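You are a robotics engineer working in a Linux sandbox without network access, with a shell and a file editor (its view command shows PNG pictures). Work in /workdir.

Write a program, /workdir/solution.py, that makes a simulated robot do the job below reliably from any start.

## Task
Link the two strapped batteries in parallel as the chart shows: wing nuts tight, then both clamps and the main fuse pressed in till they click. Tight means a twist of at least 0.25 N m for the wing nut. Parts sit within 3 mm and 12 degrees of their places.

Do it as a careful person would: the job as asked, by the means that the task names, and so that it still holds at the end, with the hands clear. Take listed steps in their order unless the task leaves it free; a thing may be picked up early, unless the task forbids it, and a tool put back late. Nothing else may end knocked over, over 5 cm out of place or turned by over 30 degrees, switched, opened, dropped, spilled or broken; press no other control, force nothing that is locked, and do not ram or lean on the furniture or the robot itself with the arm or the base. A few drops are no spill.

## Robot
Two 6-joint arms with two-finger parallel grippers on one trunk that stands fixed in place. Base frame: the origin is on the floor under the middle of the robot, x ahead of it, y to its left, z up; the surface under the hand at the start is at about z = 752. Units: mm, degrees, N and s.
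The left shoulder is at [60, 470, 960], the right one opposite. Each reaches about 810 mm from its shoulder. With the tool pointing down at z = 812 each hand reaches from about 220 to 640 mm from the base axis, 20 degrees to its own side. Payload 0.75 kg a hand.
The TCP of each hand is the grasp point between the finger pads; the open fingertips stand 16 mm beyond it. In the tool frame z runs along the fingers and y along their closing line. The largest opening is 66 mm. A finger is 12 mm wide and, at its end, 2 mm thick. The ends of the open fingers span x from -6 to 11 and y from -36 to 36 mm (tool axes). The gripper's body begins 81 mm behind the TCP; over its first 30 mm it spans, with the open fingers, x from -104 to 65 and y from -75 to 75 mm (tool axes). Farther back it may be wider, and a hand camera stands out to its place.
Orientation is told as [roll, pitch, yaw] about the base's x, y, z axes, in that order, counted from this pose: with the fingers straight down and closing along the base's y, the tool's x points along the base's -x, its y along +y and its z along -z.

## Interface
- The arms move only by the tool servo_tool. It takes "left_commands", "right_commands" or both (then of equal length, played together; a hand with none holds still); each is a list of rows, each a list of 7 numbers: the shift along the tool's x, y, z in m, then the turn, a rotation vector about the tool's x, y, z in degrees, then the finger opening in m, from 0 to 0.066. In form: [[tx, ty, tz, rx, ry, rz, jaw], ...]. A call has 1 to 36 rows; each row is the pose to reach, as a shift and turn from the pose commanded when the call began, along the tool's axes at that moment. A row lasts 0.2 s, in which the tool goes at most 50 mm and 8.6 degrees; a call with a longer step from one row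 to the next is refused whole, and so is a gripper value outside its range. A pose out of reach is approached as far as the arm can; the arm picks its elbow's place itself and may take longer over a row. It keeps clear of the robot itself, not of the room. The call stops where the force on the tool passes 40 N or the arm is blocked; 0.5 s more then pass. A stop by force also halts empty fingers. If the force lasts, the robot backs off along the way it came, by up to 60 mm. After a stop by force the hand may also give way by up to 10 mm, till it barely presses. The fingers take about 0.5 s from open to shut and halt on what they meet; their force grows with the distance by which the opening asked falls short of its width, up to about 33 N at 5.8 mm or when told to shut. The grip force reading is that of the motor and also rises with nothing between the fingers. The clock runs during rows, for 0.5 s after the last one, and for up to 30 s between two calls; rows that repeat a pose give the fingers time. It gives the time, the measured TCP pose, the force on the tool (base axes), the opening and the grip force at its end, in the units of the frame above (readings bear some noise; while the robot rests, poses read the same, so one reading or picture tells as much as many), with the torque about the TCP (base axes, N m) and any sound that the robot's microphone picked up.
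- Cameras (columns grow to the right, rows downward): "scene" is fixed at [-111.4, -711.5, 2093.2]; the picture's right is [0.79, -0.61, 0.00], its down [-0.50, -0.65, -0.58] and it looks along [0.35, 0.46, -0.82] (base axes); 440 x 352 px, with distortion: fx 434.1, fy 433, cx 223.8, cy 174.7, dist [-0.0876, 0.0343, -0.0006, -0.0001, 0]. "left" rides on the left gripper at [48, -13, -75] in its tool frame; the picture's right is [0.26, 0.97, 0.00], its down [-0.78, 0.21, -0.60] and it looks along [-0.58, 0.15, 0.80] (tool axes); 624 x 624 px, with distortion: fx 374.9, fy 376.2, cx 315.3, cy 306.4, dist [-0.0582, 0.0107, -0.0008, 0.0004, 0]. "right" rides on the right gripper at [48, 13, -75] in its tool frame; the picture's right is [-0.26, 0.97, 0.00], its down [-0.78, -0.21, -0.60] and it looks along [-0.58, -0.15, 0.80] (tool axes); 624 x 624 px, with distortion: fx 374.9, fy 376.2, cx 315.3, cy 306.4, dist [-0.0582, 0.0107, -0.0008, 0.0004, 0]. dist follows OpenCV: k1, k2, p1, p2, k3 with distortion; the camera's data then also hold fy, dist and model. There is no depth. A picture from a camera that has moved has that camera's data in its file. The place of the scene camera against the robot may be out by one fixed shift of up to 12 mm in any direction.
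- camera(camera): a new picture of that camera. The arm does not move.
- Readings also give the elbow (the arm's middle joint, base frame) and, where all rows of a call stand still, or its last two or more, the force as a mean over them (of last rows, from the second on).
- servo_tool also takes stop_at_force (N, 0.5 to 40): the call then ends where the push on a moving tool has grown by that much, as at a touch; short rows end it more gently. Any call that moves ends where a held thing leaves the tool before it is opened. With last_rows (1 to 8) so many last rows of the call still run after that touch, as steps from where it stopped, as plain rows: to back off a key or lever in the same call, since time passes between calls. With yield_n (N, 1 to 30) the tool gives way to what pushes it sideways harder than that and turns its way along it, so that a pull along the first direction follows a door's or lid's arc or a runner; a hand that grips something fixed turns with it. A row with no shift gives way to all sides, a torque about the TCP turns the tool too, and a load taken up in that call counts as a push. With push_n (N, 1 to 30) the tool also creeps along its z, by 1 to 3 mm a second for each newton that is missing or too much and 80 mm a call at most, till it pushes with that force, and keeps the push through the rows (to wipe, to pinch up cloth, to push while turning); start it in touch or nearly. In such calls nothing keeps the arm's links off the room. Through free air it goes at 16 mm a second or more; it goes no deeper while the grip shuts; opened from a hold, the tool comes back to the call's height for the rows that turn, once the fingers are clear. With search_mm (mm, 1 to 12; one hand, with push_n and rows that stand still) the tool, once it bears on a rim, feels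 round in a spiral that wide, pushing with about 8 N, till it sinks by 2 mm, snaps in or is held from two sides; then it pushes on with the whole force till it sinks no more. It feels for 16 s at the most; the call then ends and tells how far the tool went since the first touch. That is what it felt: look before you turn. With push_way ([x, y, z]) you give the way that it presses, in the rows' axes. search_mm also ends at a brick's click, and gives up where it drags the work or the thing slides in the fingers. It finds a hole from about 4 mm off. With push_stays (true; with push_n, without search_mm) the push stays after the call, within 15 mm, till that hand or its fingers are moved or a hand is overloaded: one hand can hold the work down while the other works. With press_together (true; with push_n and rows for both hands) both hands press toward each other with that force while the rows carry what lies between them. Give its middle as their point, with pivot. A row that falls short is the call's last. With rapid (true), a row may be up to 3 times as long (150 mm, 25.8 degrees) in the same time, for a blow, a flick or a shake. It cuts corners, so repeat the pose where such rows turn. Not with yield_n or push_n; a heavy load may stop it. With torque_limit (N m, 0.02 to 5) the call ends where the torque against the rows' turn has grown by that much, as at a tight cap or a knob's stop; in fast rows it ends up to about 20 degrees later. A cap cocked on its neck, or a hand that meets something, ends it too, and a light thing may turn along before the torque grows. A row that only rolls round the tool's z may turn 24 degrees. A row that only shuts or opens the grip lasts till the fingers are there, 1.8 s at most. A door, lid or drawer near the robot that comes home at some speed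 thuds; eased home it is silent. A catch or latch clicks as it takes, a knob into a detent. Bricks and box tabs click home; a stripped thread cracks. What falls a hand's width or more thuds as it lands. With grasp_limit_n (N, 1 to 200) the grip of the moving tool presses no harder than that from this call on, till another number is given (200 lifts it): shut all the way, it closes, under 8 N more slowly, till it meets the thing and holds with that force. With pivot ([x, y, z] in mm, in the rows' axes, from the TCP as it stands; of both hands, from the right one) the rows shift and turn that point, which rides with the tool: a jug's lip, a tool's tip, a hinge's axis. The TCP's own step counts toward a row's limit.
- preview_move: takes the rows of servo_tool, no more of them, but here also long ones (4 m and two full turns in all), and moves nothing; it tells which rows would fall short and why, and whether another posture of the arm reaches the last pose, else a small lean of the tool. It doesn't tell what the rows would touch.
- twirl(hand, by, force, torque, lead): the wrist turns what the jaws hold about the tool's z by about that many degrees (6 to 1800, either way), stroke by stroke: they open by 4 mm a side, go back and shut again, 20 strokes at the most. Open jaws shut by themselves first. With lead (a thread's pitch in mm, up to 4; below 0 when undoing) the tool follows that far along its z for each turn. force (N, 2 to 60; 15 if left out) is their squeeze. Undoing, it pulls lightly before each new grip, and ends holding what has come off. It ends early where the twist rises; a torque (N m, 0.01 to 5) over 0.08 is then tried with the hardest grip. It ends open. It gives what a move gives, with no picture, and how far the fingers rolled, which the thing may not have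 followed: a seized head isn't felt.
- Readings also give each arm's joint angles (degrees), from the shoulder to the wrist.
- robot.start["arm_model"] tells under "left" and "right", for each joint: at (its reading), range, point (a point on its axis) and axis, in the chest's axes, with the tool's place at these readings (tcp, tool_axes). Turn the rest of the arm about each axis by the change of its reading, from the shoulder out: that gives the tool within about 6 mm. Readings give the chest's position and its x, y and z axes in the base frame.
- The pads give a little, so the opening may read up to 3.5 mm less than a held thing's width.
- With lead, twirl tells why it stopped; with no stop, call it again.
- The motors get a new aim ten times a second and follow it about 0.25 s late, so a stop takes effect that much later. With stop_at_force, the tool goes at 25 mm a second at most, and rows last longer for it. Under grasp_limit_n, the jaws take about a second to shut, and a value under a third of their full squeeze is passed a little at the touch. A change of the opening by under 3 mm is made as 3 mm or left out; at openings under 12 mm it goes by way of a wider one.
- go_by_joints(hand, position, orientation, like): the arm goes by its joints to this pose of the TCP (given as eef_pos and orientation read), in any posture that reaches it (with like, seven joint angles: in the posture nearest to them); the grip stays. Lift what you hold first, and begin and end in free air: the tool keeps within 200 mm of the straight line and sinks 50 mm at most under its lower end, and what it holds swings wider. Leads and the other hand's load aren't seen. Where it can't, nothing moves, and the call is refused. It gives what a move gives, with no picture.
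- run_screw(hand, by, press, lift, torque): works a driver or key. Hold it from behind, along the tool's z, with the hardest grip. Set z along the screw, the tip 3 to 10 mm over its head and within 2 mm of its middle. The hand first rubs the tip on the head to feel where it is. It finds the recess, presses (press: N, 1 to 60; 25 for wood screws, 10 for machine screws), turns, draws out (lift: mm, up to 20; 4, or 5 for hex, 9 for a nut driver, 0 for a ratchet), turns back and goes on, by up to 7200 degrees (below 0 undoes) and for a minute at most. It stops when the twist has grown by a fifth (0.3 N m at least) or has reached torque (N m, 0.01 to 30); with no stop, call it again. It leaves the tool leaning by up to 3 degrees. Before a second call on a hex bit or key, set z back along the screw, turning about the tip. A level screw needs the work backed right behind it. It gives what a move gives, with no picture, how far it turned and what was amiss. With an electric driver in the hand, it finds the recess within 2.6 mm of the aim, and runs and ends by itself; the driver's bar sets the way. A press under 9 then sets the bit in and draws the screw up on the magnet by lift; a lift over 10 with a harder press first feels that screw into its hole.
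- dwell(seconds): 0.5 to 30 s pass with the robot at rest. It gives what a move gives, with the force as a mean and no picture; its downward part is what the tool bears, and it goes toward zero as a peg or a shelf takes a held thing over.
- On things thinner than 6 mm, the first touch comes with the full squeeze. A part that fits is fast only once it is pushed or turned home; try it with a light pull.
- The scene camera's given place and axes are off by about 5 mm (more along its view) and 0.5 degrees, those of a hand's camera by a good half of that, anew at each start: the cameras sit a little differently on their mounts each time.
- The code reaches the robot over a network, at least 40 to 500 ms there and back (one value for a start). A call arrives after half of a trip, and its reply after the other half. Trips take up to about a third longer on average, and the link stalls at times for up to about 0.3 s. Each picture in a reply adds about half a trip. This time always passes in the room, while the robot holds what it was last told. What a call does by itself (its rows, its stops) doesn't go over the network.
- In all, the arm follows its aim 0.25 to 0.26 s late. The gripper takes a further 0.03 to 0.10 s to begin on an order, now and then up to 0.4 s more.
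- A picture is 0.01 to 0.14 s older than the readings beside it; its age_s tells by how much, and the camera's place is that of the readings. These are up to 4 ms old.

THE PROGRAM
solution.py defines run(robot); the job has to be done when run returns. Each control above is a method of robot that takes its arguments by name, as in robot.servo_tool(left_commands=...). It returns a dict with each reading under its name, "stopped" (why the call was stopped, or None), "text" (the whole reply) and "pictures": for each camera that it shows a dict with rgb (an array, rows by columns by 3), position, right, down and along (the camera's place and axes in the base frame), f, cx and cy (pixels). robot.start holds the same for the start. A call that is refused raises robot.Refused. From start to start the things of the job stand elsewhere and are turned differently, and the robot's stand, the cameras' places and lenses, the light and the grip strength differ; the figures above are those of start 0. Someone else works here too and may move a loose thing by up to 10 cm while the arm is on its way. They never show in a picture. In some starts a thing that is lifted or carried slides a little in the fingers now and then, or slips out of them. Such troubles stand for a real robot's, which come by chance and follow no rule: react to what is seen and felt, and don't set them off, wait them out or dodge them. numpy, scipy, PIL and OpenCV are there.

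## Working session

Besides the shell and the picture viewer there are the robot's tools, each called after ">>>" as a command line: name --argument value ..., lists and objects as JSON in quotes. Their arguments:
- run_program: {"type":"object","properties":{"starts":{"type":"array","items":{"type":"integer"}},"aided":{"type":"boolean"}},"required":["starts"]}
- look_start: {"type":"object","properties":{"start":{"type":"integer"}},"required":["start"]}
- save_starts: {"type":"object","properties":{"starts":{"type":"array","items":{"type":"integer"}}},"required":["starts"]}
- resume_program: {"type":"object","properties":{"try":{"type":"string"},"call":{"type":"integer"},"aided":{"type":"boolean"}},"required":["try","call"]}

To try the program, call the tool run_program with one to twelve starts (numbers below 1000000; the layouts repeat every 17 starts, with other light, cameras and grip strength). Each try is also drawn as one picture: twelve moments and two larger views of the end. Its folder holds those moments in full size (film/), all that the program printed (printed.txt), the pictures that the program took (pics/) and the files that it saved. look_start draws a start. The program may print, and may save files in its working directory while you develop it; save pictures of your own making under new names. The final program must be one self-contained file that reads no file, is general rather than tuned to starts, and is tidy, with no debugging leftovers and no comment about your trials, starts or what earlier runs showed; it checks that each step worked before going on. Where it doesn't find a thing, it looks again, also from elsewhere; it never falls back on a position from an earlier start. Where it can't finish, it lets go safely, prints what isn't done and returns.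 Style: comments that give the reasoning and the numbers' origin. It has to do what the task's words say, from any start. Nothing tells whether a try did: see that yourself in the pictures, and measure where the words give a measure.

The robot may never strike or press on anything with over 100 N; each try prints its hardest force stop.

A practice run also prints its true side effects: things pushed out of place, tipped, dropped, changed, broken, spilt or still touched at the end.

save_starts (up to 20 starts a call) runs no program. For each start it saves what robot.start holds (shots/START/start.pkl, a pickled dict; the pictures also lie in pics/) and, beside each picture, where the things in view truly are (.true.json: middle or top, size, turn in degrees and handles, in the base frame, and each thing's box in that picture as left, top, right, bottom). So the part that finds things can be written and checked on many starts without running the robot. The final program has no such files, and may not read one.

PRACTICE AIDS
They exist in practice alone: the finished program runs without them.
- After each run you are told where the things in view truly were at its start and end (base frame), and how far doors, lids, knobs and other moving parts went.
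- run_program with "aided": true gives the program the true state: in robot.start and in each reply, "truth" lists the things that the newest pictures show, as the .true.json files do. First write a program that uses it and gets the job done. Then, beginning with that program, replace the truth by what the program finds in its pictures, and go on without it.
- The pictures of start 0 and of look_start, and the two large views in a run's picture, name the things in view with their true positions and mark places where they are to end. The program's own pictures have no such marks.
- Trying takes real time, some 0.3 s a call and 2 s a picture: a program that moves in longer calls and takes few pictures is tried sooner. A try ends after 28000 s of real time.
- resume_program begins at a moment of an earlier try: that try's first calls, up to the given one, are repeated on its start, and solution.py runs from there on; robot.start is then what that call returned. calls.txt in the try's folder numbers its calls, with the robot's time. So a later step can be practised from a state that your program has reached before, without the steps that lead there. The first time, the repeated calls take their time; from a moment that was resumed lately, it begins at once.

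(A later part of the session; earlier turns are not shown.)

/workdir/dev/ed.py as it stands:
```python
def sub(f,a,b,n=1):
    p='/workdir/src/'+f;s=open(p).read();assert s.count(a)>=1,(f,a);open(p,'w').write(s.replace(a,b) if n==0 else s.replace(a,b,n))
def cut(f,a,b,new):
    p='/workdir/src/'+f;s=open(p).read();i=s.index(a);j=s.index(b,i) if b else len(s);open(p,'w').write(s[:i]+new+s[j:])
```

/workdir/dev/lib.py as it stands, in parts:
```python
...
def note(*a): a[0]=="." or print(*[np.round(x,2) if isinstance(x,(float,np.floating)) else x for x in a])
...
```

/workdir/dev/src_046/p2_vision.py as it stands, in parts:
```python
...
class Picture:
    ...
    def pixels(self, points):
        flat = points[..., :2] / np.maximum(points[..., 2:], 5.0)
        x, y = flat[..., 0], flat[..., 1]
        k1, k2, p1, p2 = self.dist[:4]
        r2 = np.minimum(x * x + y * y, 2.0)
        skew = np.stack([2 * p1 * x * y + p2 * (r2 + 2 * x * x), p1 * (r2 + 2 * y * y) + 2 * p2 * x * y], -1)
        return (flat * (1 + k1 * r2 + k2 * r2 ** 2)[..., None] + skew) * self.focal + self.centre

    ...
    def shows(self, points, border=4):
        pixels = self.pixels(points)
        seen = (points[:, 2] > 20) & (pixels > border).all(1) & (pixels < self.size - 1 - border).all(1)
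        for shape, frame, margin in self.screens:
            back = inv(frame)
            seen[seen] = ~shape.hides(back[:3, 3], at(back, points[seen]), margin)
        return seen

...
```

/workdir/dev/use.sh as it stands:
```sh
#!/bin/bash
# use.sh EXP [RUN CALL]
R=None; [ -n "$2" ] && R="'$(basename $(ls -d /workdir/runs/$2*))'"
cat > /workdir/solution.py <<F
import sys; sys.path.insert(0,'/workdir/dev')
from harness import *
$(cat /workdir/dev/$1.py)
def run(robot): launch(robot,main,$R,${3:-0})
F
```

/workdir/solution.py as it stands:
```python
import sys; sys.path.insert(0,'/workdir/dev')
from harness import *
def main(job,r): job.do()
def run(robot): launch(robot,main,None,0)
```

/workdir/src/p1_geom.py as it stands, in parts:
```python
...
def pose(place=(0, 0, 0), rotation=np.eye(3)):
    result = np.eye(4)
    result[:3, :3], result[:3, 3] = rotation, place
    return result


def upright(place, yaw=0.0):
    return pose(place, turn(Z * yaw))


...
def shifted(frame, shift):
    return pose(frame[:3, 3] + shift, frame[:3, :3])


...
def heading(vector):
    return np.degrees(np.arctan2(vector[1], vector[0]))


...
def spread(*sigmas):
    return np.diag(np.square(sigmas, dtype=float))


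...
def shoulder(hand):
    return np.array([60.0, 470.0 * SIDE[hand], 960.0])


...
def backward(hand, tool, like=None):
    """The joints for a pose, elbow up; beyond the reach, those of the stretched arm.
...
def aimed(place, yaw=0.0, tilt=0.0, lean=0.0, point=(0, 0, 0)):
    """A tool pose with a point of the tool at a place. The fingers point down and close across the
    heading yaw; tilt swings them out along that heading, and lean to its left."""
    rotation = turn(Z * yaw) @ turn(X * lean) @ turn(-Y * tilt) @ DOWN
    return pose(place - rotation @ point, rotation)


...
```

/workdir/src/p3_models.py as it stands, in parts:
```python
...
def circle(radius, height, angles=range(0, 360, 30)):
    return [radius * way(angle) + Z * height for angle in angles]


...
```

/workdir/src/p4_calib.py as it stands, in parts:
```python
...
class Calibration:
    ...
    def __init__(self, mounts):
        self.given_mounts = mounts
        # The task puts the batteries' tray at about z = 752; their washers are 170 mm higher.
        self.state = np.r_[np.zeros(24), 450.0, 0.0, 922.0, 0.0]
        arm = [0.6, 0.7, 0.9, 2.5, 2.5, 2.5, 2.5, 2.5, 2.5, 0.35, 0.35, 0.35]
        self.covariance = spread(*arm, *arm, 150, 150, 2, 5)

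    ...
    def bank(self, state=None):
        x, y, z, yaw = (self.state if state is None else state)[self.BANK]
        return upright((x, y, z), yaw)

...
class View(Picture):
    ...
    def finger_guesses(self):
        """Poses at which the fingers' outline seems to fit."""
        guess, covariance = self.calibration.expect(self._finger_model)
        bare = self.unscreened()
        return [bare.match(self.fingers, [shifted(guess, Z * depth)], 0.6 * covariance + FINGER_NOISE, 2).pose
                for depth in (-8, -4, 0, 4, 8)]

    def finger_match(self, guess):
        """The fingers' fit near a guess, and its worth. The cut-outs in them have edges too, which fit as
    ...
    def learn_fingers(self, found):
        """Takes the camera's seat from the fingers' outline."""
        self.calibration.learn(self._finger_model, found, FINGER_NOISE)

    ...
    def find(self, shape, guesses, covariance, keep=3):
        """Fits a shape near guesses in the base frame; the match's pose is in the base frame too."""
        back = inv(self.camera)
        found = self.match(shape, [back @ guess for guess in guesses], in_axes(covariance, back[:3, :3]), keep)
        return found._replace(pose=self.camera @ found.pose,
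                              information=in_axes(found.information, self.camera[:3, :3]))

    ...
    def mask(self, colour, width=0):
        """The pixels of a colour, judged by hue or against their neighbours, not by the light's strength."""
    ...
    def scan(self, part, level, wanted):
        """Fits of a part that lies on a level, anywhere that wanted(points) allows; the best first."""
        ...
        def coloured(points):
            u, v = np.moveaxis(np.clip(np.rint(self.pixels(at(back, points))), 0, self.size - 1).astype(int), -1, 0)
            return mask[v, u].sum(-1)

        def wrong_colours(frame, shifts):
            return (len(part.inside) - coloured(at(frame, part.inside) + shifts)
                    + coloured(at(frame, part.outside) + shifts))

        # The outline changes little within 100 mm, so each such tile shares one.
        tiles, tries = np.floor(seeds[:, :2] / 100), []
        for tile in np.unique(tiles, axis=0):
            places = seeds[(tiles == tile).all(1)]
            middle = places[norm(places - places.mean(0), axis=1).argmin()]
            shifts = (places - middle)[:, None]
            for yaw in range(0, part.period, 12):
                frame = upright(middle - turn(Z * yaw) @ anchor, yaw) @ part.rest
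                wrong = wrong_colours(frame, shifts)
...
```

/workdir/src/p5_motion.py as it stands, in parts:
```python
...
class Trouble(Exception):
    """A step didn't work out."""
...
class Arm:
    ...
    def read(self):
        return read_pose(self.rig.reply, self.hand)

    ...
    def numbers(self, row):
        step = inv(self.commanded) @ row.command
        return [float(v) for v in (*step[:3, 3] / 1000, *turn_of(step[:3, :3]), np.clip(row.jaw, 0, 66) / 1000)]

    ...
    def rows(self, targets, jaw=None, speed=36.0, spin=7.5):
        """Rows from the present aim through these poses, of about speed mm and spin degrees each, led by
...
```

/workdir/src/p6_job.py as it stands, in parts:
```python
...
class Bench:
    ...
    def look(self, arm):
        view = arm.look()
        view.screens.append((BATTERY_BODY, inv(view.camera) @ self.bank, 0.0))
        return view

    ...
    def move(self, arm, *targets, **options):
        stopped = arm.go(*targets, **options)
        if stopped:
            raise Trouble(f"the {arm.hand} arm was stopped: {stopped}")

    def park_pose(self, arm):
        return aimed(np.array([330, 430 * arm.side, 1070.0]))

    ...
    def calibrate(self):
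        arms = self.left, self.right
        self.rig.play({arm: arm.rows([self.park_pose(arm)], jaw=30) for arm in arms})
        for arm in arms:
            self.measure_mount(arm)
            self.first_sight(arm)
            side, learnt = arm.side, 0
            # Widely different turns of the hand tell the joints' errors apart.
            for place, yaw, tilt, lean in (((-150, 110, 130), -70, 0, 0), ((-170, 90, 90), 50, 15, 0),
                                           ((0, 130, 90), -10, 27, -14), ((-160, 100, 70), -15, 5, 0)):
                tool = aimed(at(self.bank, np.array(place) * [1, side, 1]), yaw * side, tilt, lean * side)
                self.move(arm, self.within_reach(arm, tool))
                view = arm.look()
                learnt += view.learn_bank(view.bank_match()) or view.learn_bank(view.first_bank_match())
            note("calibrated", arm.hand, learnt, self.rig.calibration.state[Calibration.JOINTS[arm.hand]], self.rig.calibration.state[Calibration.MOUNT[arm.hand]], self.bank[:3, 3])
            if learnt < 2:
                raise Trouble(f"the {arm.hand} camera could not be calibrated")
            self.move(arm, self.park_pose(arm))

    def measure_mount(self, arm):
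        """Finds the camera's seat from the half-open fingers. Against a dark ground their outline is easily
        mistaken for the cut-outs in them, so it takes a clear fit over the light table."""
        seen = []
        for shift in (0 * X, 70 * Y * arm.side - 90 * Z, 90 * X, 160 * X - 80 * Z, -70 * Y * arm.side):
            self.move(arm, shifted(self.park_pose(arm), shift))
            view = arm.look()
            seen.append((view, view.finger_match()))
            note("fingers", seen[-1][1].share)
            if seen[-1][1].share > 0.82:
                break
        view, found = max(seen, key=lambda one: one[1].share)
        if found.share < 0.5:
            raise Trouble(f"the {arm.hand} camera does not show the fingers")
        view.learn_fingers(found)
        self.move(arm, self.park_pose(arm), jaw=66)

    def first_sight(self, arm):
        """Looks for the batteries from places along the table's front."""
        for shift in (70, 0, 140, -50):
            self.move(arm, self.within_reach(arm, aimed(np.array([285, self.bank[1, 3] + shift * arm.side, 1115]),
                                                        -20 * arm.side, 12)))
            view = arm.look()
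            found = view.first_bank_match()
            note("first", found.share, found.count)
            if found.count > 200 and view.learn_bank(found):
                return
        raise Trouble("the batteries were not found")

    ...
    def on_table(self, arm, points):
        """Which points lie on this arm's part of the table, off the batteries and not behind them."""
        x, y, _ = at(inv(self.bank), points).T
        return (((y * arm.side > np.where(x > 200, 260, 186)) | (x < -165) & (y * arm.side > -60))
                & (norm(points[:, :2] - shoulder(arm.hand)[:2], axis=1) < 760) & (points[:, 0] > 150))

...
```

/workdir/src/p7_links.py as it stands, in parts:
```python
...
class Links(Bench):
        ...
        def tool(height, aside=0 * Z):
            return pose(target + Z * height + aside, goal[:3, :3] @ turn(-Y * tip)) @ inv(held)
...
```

```bash
cd /workdir/dev; cat > e_tmp.py <<'E'
from ed import *
cut('p6_job.py','    def measure_mount','    def first_sight','''    def measure_mount(self, arm):
        """Finds the camera's seat from the fingers' outline against the table, at three openings."""
        views = []
        for shift, jaw in (((0, -20, -150), 45), ((-30, -20, -100), 25), ((30, 0, 0), 66)):
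            self.move(arm, shifted(self.park_pose(arm), np.array(shift) * [1, arm.side, 1]), jaw=jaw)
            views.append(arm.look())
        tries = [[view.finger_match(guess) for view in views] for view in views for guess in view.finger_guesses()]
        best = max(tries, key=lambda fits: sum(worth for _, worth in fits))
        note("fingers", [round(found.share, 2) for found, _ in best], sorted({round(sum(w for _, w in fits) / sum(w for _, w in best), 2) for fits in tries})[-4:])
        if max(found.share for found, _ in best) < 0.5:
            raise Trouble(f"the {arm.hand} camera does not show the fingers")
        for view, (found, _) in zip(views, best):
            view.learn_fingers(found)

''')
sub('p6_job.py','arm.rows([self.park_pose(arm)], jaw=30)','arm.rows([self.park_pose(arm)])')
sub('p4_calib.py','2.5, 2.5, 2.5, 2.5, 2.5, 2.5, 0.35','2.5, 2.5, 2.5, 3.0, 3.0, 3.5, 0.35')
E
python e_tmp.py; cat > t20.py <<'E'
from harness import *
for v in views('048_start23',{674,677,686,689,692}):
    v.screens.append((BATTERY_BODY,inv(v.camera)@v.job.bank,0.))
    f=v.find(NUT.shape,[upright((497,430,739),25)],spread(4,4,3,1,1,5),3)
    scale=v.focal[0]/max(v.camera[2,3]-739,120);m=v.mask(DARK,75*scale)
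    def col(P):
        u,w=np.rint(v.pixels(at(inv(v.camera)@f.pose,P))).astype(int).T;return m[w,u].sum(),v.rgb[w,u,1][:3],np.median(v.rgb[w,u,1])
    print(v.n,round(f.share,2),round(f.count),f.pose[:3,3],col(NUT.inside),col(NUT.outside))
E
python t20.py
```

```text
674 0.63 117 [497.99 429.6  739.18] (1, array([48], dtype=uint8), 48.0) (11, array([115, 118, 128], dtype=uint8), 124.5)
677 0.78 151 [498.11 429.28 738.5 ] (1, array([37], dtype=uint8), 37.0) (10, array([103, 106, 122], dtype=uint8), 128.0)
686 0.73 139 [498.13 429.84 739.03] (1, array([42], dtype=uint8), 42.0) (10, array([128, 128, 138], dtype=uint8), 128.0)
689 0.85 121 [498.73 429.3  737.48] (1, array([31], dtype=uint8), 31.0) (11, array([137, 122, 140], dtype=uint8), 133.5)
692 0.72 138 [498.17 429.1  737.66] (1, array([43], dtype=uint8), 43.0) (11, array([140, 128, 144], dtype=uint8), 144.5)
```

```bash
cd /workdir/dev; cat > t21.py <<'E'
from harness import *
import multiprocessing as mp
part={'nut':NUT,'fallen':FALLEN_NUT}[sys.argv[1]]
def work(run):
    txt=open(run+'/out.txt').read().splitlines();calls=[]
    for l in txt:
        if '] scan ' in l: calls.append(int(l[1:].split()[0]))
    calls=calls[:12];T=[];F=[];t0=time.time();k=0
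    for v in views(os.path.basename(run),set(calls)):
        if v.tool[2,3]>1060 or abs(v.tool[1,3]-v.job.bank[1,3])<200: continue
        v.screens.append((BATTERY_BODY,inv(v.camera)@v.job.bank,0.));arm=getattr(v.job,v.hand);k+=1
        fits=v.scan(part,v.job.table,lambda p:v.job.on_table(arm,p))
        nuts=[np.array(t['centre']) for t in v.truth if t['name']=='wing nut' and t['centre'][2]<760]
        for c in nuts:
            if v.shows(at(inv(v.camera),c+np.array(circle(22,0)))).all() and v.job.on_table(arm,c[None])[0]:
                T.append(max([f.share for f in fits if norm(f.pose[:2,3]-c[:2])<22],default=0))
        F.append(max([f.share for f in fits if all(norm(f.pose[:2,3]-c[:2])>22 for c in nuts)],default=0))
    return T,F,(time.time()-t0)/max(k,1)
with mp.Pool(2) as p: R=p.map(work,sorted(glob.glob('/workdir/runs/048*'))+sorted(glob.glob('/workdir/runs/047*')))
T=np.sort(sum([r[0] for r in R],[]));F=np.sort(sum([r[1] for r in R],[]))
print(len(T),'true low',T[:14],'med',np.median(T));print(len(F),'false top',F[-14:],'med',np.median(F),'t',np.mean([r[2] for r in R]))
E
python t21.py nut; cat > e_tmp.py <<'E'
from ed import *
cut('p4_calib.py','        def wrong_colours','        # The outline changes','''        def wrong_colours(frame, shifts):
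            """A cable may well pass beside a part, so that counts for little."""
            beside = coloured(at(frame, part.outside) + shifts) / len(part.outside)
            return (len(part.inside) - coloured(at(frame, part.inside) + shifts)
                    + np.minimum(12 * beside, 1.5) + 12 * np.maximum(beside - 0.4, 0))

''')
E
python e_tmp.py; python t21.py nut
```

```text
126 true low [-0.25 -0.2  -0.19 -0.11  0.    0.    0.    0.33  0.37  0.39  0.4   0.41  0.42  0.43] med 0.6769143667422208
126 false top [0.45 0.46 0.46 0.46 0.47 0.47 0.47 0.48 0.49 0.49 0.49 0.52 0.56 0.75] med 0.28952449047388296 t 2.4390214955565903
126 true low [0.   0.   0.   0.   0.   0.36 0.37 0.39 0.4  0.4  0.41 0.42 0.43 0.44] med 0.6831822185394778
126 false top [0.45 0.46 0.46 0.46 0.47 0.47 0.47 0.48 0.48 0.49 0.49 0.49 0.52 0.56] med 0.3940021977839087 t 2.680028815928734
```

```bash
cd /workdir/dev; cat > e30.py <<'E'
def main(job,r):
    arm=job.left;arm.go(job.park_pose(arm));rng=np.random.default_rng(1);D=[]
    for k in range(420):
        p=np.array([rng.uniform(200,330),rng.uniform(300,640),757]);yaw=heading(p-shoulder('left'))+rng.uniform(-110,110)
        t=aimed(p,yaw,rng.uniform(-10,50));q=backward('left',t)
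        if q[4]<15 or abs(q[3])>110 or q[2]>172: continue
        rows=[arm.numbers(Row(None,x,30)) for x in(shifted(t,Z*200),t)]
        rep=r._r.preview_move(left_commands=rows);D.append((t,rep['text']))
        if k<8: print(rep['text'][:300])
    pickle.dump(D,open('prev.pkl','wb'))
E
cd ..; dev/use.sh e30
```

```text
(no output)
```

>>> run_program --starts '[24]' --aided true

```text
start 24: the program ran to its end; ended at 90 s after 280 calls; force stops 0; side effects: none; picture: runs/049_start24/film.png
truly, at the start (base frame, mm): red ring lug middle [271.0, -277.0, 746.0], turned -107.0 degrees; red ring lug middle [302.0, -438.0, 746.0], turned 129.0 degrees; black ring lug middle [258.0, 510.0, 746.0], turned -53.0 degrees; black ring lug middle [282.0, 349.0, 746.0], turned 71.0 degrees; wing nut middle [353.0, -237.0, 751.0], turned -18.0 degrees; wing nut middle [341.0, -288.0, 751.0], turned -15.0 degrees; red push-on clamp middle [620.0, -440.0, 752.0], turned 178.0 degrees; wing nut middle [340.0, 327.0, 751.0], turned -13.0 degrees; wing nut middle [486.0, 455.0, 751.0], turned 15.0 degrees; black push-on clamp middle [621.0, 562.0, 752.0], turned 1.0 degrees; main fuse middle [566.0, 501.0, 759.0], turned 3.0 degrees; black link middle [296.0, 433.0, 745.0]; black feed middle [503.0, 470.0, 745.0]
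truly, at the end (base frame, mm): red ring lug middle [271.0, -277.0, 746.0], turned -107.0 degrees; red ring lug middle [302.0, -438.0, 746.0], turned 129.0 degrees; black ring lug middle [258.0, 510.0, 746.0], turned -53.0 degrees; black ring lug middle [282.0, 349.0, 746.0], turned 71.0 degrees; wing nut middle [353.0, -237.0, 751.0], turned -18.0 degrees; wing nut middle [341.0, -288.0, 751.0], turned -15.0 degrees; red push-on clamp middle [620.0, -440.0, 752.0], turned 178.0 degrees; wing nut middle [340.0, 327.0, 751.0], turned -13.0 degrees; wing nut middle [486.0, 455.0, 751.0], turned 15.0 degrees; black push-on clamp middle [621.0, 562.0, 752.0], turned 1.0 degrees; main fuse middle [566.0, 501.0, 759.0], turned 3.0 degrees; black link middle [296.0, 433.0, 745.0]; black feed middle [503.0, 470.0, 745.0]; fuse rest middle [566.0, 499.0, 746.0], turned 3.0 degrees
```

```bash
cd /workdir; wc -l src/*; ls dev runs | head -120
```

```text
   158 src/p1_geom.py
   295 src/p2_vision.py
   163 src/p3_models.py
   239 src/p4_calib.py
   240 src/p5_motion.py
   379 src/p6_job.py
   144 src/p7_links.py
   262 src/p8_nuts.py
   173 src/p9_job.py
  2053 total
dev:
__pycache__
all.py
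ba.py
banks.pkl
banks.py
base0.py
build.py
c.sh
cam0.py
e1.py
e10.py
e11.py
e12.py
e13.py
e14.py
e15.py
e16.py
e17.py
e18.py
e19.py
e2.py
e20.py
e21.py
e22.py
e23.py
e24.py
e25.py
e26.py
e27.py
e28.py
e29.py
e3.py
e30.py
e4.py
e5.py
e6.py
e7.py
e8.py
e9.py
e_tmp.py
ed.py
fit1.py
fr.py
fr2.py
fr3.py
fr4.py
fr5.py
fr6.py
g_batt.pkl
g_batt.py
g_fing.py
g_parts.py
g_parts2.py
harness.py
jl.py
kin0.py
layouts.py
lib.py
mont.py
moved.py
o.sh
ortho.py
s.sh
sfm.py
show.py
src_046
t10.py
t11.py
t12.py
t13.py
t14.py
t15.py
t16.py
t17.py
t18.py
t19.py
t2.py
t20.py
t21.py
t3.py
t4.py
t5.py
t6.py
t7.py
t8.py
t9.py
t_first.py
tl.py
use.sh
wrench.py
x.py

runs:
002_start1
003_start0
004_start0
005_start0
006_start0
007_start0
008_start0
009_start0
010_start0
011_start0
012_start0
013_start0
014_start0
015_start0
016_start0
017_start0
018_start0
019_start0
019_start1
019_start2
020_start0
021_start0
022_start0
023_start0
024_start0
025_start0
```

```bash
cd /workdir; cat src/p1*.py src/p5*.py
```

```text
from collections import namedtuple
from copy import copy
from itertools import chain

import cv2
import numpy as np
from scipy.optimize import least_squares, minimize
from scipy.spatial import ConvexHull
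from scipy.spatial.transform import Rotation

# ------------------------------------------------------------------ poses
# A pose is a 4 x 4 matrix (mm). A small change of one is six numbers: a shift (mm) and a turn
# about its own origin (a rotation vector in degrees), both along the outer frame's axes.

X, Y, Z = np.eye(3)
HANDS = ("left", "right")
SIDE = {"left": 1.0, "right": -1.0}
DOWN = np.diag([-1.0, 1.0, -1.0])       # the tool's axes at orientation [0, 0, 0]
inv = np.linalg.inv
norm = np.linalg.norm


def unit(v):
    return v / np.maximum(norm(v, axis=-1, keepdims=True), 1e-9)


def turn(vector):
    return Rotation.from_rotvec(vector, degrees=True).as_matrix()


def turn_of(rotation):
    return Rotation.from_matrix(rotation).as_rotvec(degrees=True)


def pose(place=(0, 0, 0), rotation=np.eye(3)):
    result = np.eye(4)
    result[:3, :3], result[:3, 3] = rotation, place
    return result


def upright(place, yaw=0.0):
    return pose(place, turn(Z * yaw))


def at(frame, points):
    return np.asarray(points, float) @ frame[:3, :3].T + frame[:3, 3]


def shifted(frame, shift):
    return pose(frame[:3, 3] + shift, frame[:3, :3])


def nudged(frame, change):
    return pose(frame[:3, 3] + change[:3], turn(change[3:]) @ frame[:3, :3])


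def change_to(start, end):
    return np.r_[end[:3, 3] - start[:3, 3], turn_of(end[:3, :3] @ start[:3, :3].T)]


def turned_about(frame, point, vector):
    rotation = turn(vector)
    return pose(point + rotation @ (frame[:3, 3] - point), rotation @ frame[:3, :3])


def heading(vector):
    return np.degrees(np.arctan2(vector[1], vector[0]))


def way(yaw):
    return turn(Z * yaw)[:, 0]


def wrap(angle, period=360.0):
    return (angle + period / 2) % period - period / 2


def angle_between(a, b):
    return np.degrees(np.arccos(np.clip(unit(a) @ unit(b), -1, 1)))


def in_axes(covariance, rotation):
    """The covariance of a pose change, given along the rotation's axes, in the outer frame's."""
    both = np.kron(np.eye(2), rotation)
    return both @ covariance @ both.T


def carried(covariance, offset):
    """The covariance of a pose change, told about a point this far from its origin."""
    lever = np.eye(6)
    lever[:3, 3:] = np.cross(np.radians(np.eye(3)), offset).T
    return lever @ covariance @ lever.T


def spread(*sigmas):
    return np.diag(np.square(sigmas, dtype=float))


# ------------------------------------------------------------------ the arms' kinematics
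# Lengths and joint ranges from robot.start["arm_model"]; the joint that never moves is left out.

UPPER_ARM, FOREARM, WRIST_TO_TCP = np.array([60.0, 0.0, 300.0]), 300.0, 199.7
FULL_REACH = norm(UPPER_ARM) + FOREARM
JOINT_LOW = np.array([-175, -104, 2, -175, -105, -175])
JOINT_HIGH = np.array([175, 70, 178, 175, 126, 175])


def shoulder(hand):
    return np.array([60.0, 470.0 * SIDE[hand], 960.0])


def _about_y(angle):
    return np.array([[np.cos(angle), 0, np.sin(angle)], [0, 1, 0], [-np.sin(angle), 0, np.cos(angle)]])


def _about_z(angle):
    return np.array([[np.cos(angle), -np.sin(angle), 0], [np.sin(angle), np.cos(angle), 0], [0, 0, 1]])


def forward(hand, joints):
    q, sense = np.radians(joints), -SIDE[hand]
    upper = _about_z(sense * q[0]) @ _about_y(q[1])
    lower = upper @ _about_y(q[2])
    tool = lower @ _about_z(sense * q[3]) @ _about_y(q[4]) @ _about_z(sense * q[5])
    return pose(shoulder(hand) + upper @ UPPER_ARM + lower[:, 2] * FOREARM + tool[:, 2] * WRIST_TO_TCP, tool)


def stretch(hand, tool):
    """The distance from the shoulder to the wrist."""
    return norm(tool[:3, 3] - tool[:3, 2] * WRIST_TO_TCP - shoulder(hand))


def backward(hand, tool, like=None):
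    """The joints for a pose, elbow up; beyond the reach, those of the stretched arm.
    The wrist bends forward, unless the joints given as like show that it has turned over."""
    wrist = tool[:3, 3] - tool[:3, 2] * WRIST_TO_TCP - shoulder(hand)
    upper, crank, sense = norm(UPPER_ARM), np.arctan2(UPPER_ARM[0], UPPER_ARM[2]), -SIDE[hand]
    bend = np.arccos(np.clip((wrist @ wrist - upper ** 2 - FOREARM ** 2) / (2 * upper * FOREARM), -1, 1))
    swing = np.arctan2(wrist[1], wrist[0])
    lean = (np.arctan2(norm(wrist[:2]), wrist[2]) - crank
            - np.arctan2(FOREARM * np.sin(bend), upper + FOREARM * np.cos(bend)))
    rest = (_about_z(swing) @ _about_y(lean + bend + crank)).T @ tool[:3, :3]
    joints = np.degrees([sense * swing, lean, bend + crank, sense * np.arctan2(rest[1, 2], rest[0, 2]),
                         np.arccos(np.clip(rest[2, 2], -1, 1)), sense * np.arctan2(rest[2, 1], -rest[2, 0])])
    if like is not None and abs(wrap(joints[3] - like[3])) > 90:
        joints[3:] = wrap(joints[3] + 180), -joints[4], wrap(joints[5] + 180)
    return joints


def aimed(place, yaw=0.0, tilt=0.0, lean=0.0, point=(0, 0, 0)):
    """A tool pose with a point of the tool at a place. The fingers point down and close across the
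    heading yaw; tilt swings them out along that heading, and lean to its left."""
    rotation = turn(Z * yaw) @ turn(X * lean) @ turn(-Y * tilt) @ DOWN
    return pose(place - rotation @ point, rotation)


def levelled(frame):
    return upright(frame[:3, 3], heading(frame[:3, 0]))


# ------------------------------------------------------------------ moving the arms

class Trouble(Exception):
    """A step didn't work out."""


def read_pose(reply, hand):
    rotation = Rotation.from_euler("xyz", reply[hand + "_orientation"], degrees=True).as_matrix()
    return pose(reply[hand + "_eef_pos"], rotation @ DOWN)


def between(start, end, fraction):
    return nudged(start, fraction * change_to(start, end))


def interpolated(start, end, shift, spin):
    """Poses from after start up to end, in equal steps of at most shift mm and spin degrees."""
    change = change_to(start, end)
    count = int(np.ceil(max(1, norm(change[:3]) / shift, norm(change[3:]) / spin) - 1e-6))
    return [between(start, end, k / count) for k in range(1, count + 1)]


# The joints are springs with dry friction. Each comes to rest short of its command by its dead band
# and sags under the weight beyond it; both were fitted to the readings of small free moves (degrees).
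DEAD_BAND = np.array([0.38, 0.68, 0.34, 0.12, 0.06, 0.3])
SOFTNESS = np.array([6, 1, 1, 6, 6, 20])                # against the second joint's, from the same fit
FINGERTIP = np.array([5.0, 0.0, FINGER_TIP_Z])


def sag(joints):
    q = np.radians(joints)
    upper, lower = _about_y(q[1]), _about_y(q[1] + q[2])
    hand = 0.085 * (lower @ _about_z(q[3]) @ _about_y(q[4]))[:, 2]
    fore = 0.45 * lower[0, 2] + hand[0]
    roll = np.cross(lower[:, 2], hand)[2]
    pitch = np.cross(lower @ _about_z(q[3]) @ Y, hand)[2]
    return np.array([0, -1.65 * (0.002 * (upper @ UPPER_ARM)[0] + fore), -1.6 * fore, 10 * roll, 10 * pitch, 0])


def dead_band(step):
    """After a fast step the arm's swing carries the first joint over more than half of its dead band."""
    return DEAD_BAND * np.r_[1 - 0.3 * min(abs(step[0]), 2), np.ones(5)]


def by_wrist(hand, tool, joints, point, place):
    """The pose that brings a point of the tool to a place with the two shoulder joints at rest.
    They have the widest dead bands, so small or quick moves are best made without them."""
    level = tool[:3, 1]

    def miss(q):
        moved = forward(hand, np.r_[joints[:2], q])
        return np.r_[at(moved, point) - place, 100 * moved[:3, 0] @ level]
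    joints = backward(hand, tool, joints)
    q = joints[2:].copy()
    for _ in range(5):
        now = miss(q)
        slope = np.array([miss(q + step) - now for step in 0.01 * np.eye(4)]).T / 0.01
        q -= np.linalg.solve(slope.T @ slope + 1e-3 * np.eye(4), slope.T @ now)
    return forward(hand, np.r_[joints[:2], q])


# One row: the pose that is wanted (true), the pose that is commanded for it, and the opening.
Row = namedtuple("Row", "aim command jaw")


class Rig:
    """The robot with its latest readings and its calibration."""

    def __init__(self, robot):
        self.robot = robot
        self.reply = robot.start
        self.snaps = 0                   # how often something has been heard to snap in
        self.calibration = Calibration({
            hand: inv(read_pose(robot.start, hand)) @ camera_pose(robot.start["pictures"][hand]) for hand in HANDS})
        self.left, self.right = Arm(self, "left"), Arm(self, "right")

    def call(self, name, **arguments):
        try:
            self.reply = getattr(self.robot, name)(**arguments)
        except self.robot.Refused as refusal:
            raise Trouble(f"the robot refused a move: {refusal}") from refusal
        self.listen(self.reply)
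        return self.reply

    def listen(self, reply):
        sounds = [line for line in reply["text"].splitlines() if "heard" in line]
        self.snaps += any("snap" in line or "click" in line for line in sounds)

    def play(self, paths, free=True, **options):
        """Sends {arm: rows} in calls of up to 36 rows. Gives why it stopped, or None.
        A free move touches nothing, so that its miss tells where the command really is."""
        length = max(len(rows) for rows in paths.values())
        paths = {arm: rows + rows[-1:] * (length - len(rows)) for arm, rows in paths.items()}
        for first in range(0, length, 36):
            parts = {arm: rows[first:first + 36] for arm, rows in paths.items()}
            before = {arm: arm.solve(arm.read) for arm in paths}
            commands = {arm.hand + "_commands": [arm.numbers(row) for row in rows] for arm, rows in parts.items()}
            stopped = self.call("servo_tool", **commands, **options)["stopped"]
            for arm, rows in parts.items():
                arm.aim, arm.commanded, arm.jaw = rows[-1]
                if stopped or f"{arm.hand} hand out of reach" in self.reply["text"]:
                    arm.lose_track()
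                elif free and arm.force[2] < 7:         # friction alone reads up to 5 N upward
                    arm.keep_track(before[arm], rows)
            if stopped:
                return stopped
        return None


class Arm:
    """One arm. Poses are true ones (calibrated), apart from read and commanded, which are the motors'."""

    def __init__(self, rig, hand):
        self.rig, self.hand, self.side = rig, hand, SIDE[hand]
        self.jaw = min(self.opening, 66.0)
        self.lose_track()
        self.commanded[:3, :3] = DOWN           # the arms begin with the fingers told to point straight down

    @property
    def read(self):
        return read_pose(self.rig.reply, self.hand)

    @property
    def joints(self):
        return np.delete(np.array(self.rig.reply[self.hand + "_joint angles"], float), 2)

    @property
    def opening(self):
        return self.rig.reply[self.hand + "_gripper_width"]

    @property
    def force(self):
        return np.array(self.rig.reply[self.hand + "_contact_force"], float)

    @property
    def torque(self):
        return np.array(self.rig.reply[self.hand + "_ft_torque"], float)

    @property
    def tool(self):
        return self.rig.calibration.true_tool(self.hand, self.read, self.joints)

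    @property
    def last(self):
        return Row(self.aim, self.commanded, self.jaw)

    def solve(self, tool):
        return backward(self.hand, tool, self.joints)

    def look(self):
        # The soft arm swings on after a move, and a picture is older than the pose that comes with it.
        self.rig.call("dwell", seconds=0.5)
        reply = self.rig.robot.camera(camera=self.hand)
        self.rig.listen(reply)
        return View(reply["pictures"][self.hand], self.rig.calibration, self.hand, self.joints, self.opening)

    def numbers(self, row):
        step = inv(self.commanded) @ row.command
        return [float(v) for v in (*step[:3, 3] / 1000, *turn_of(step[:3, :3]), np.clip(row.jaw, 0, 66) / 1000)]

    def rest(self, command, like):
        """Where the joints would come to rest under a command, if they had no friction."""
        joints = backward(self.hand, command, like)
        return joints - sag(joints)

    def lose_track(self):
        """Rows count from the commanded pose, which no reading gives; after a stop it has to be guessed."""
        joints = self.solve(self.read)
        self.aim, self.commanded, self.doubt = self.tool, forward(self.hand, joints + sag(joints)), 1.0

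    def keep_track(self, joints, rows):
        """Corrects the guess of the commanded pose by how far the joints ended from where they should."""
        for row in rows:
            rest = self.rest(row.command, joints)
            band = dead_band(rest - joints)
            joints = np.clip(joints, rest - band, rest + band)
        miss = np.clip(joints - backward(self.hand, self.read, joints), -3 * self.doubt, 3 * self.doubt)
        command = backward(self.hand, self.commanded, joints)
        self.commanded = (forward(self.hand, command - self.doubt * miss) @ inv(forward(self.hand, command))
                          @ self.commanded)
        self.doubt = max(0.4, 0.75 * self.doubt)

    def rows(self, targets, jaw=None, speed=36.0, spin=7.5):
        """Rows from the present aim through these poses, of about speed mm and spin degrees each, led by
        the joints' sag and friction."""
        rows, last = [], self.last
        jaw = last.jaw if jaw is None else jaw
        joints = self.solve(self.read)
        lead = np.clip((self.rest(last.command, joints) - joints) / DEAD_BAND, -1, 1)
        for target in targets:
            for aim in interpolated(last.aim, target, speed, spin):
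                step = backward(self.hand, self.rig.calibration.read_tool(self.hand, aim, joints), joints) - joints
                # A step of under 0.1 degrees is lost in the scatter of the friction: the lead changes gradually.
                joints, lead = joints + step, np.clip(lead + step / 0.05, -1, 1)
                command = forward(self.hand, joints + sag(joints) + lead * dead_band(step))
                rows += [Row(aim, part, jaw) for part in interpolated(last.command, command, 49.0, 8.4)]
                last = rows[-1]
        return rows

    def go(self, *targets, jaw=None, speed=36.0, spin=7.5, **options):
        return self.rig.play({self: self.rows(targets, jaw, speed, spin)}, **options)

    def settle(self, target, point=FINGERTIP, tolerance=0.7, tries=3):
        """Corrects what is left of the miss of a point of the tool after a free move to the target."""
        place = at(target, point)
        for _ in range(tries):
            miss = norm(place - at(self.tool, point))
            if miss < tolerance:
                break
            self.go(target if miss > 3.5 else by_wrist(self.hand, self.tool, self.joints, point, place))
        self.aim = shifted(self.tool, place - at(self.tool, point))

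    def grip(self, jaw, **options):
        return self.rig.play({self: [self.last._replace(jaw=jaw)]}, free=False, **options)

    def roll(self, base, start, end, jaw, step=23.5, **options):
        """Turns the last joint alone, between two angles that count from a row."""
        spins = [upright(0 * Z, angle) for angle in np.linspace(start, end, int(abs(end - start) / step) + 2)[1:]]
        rows = [Row(base.aim @ spin, base.command @ spin, jaw) for spin in spins]
        return self.rig.play({self: rows}, free=False, **options)

    def straight_down(self):
        """The way to lead a hand that can't move, so that it presses straight down: the one in which
        the springy joints would give under such a force."""
        joints = self.solve(self.read)
        tips = np.array([forward(self.hand, joints + step)[:3, 3] for step in np.r_[np.eye(6), np.zeros((1, 6))]])
        levers = tips[:6] - tips[6]
        return unit((SOFTNESS * (levers @ -Z)) @ levers)

    def press(self, force, along=-Z, **options):
        """Presses for two seconds and keeps the pressure."""
        self.rig.play({self: [self.last] * 10}, free=False, push_n=force,
                      push_way=[float(v) for v in along @ self.commanded[:3, :3]], **options)
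        self.lose_track()

    def ease(self, along=-Z):
        """Takes a pressure off. Till then the command lies centimetres below the hand."""
        self.press(1, along)
```

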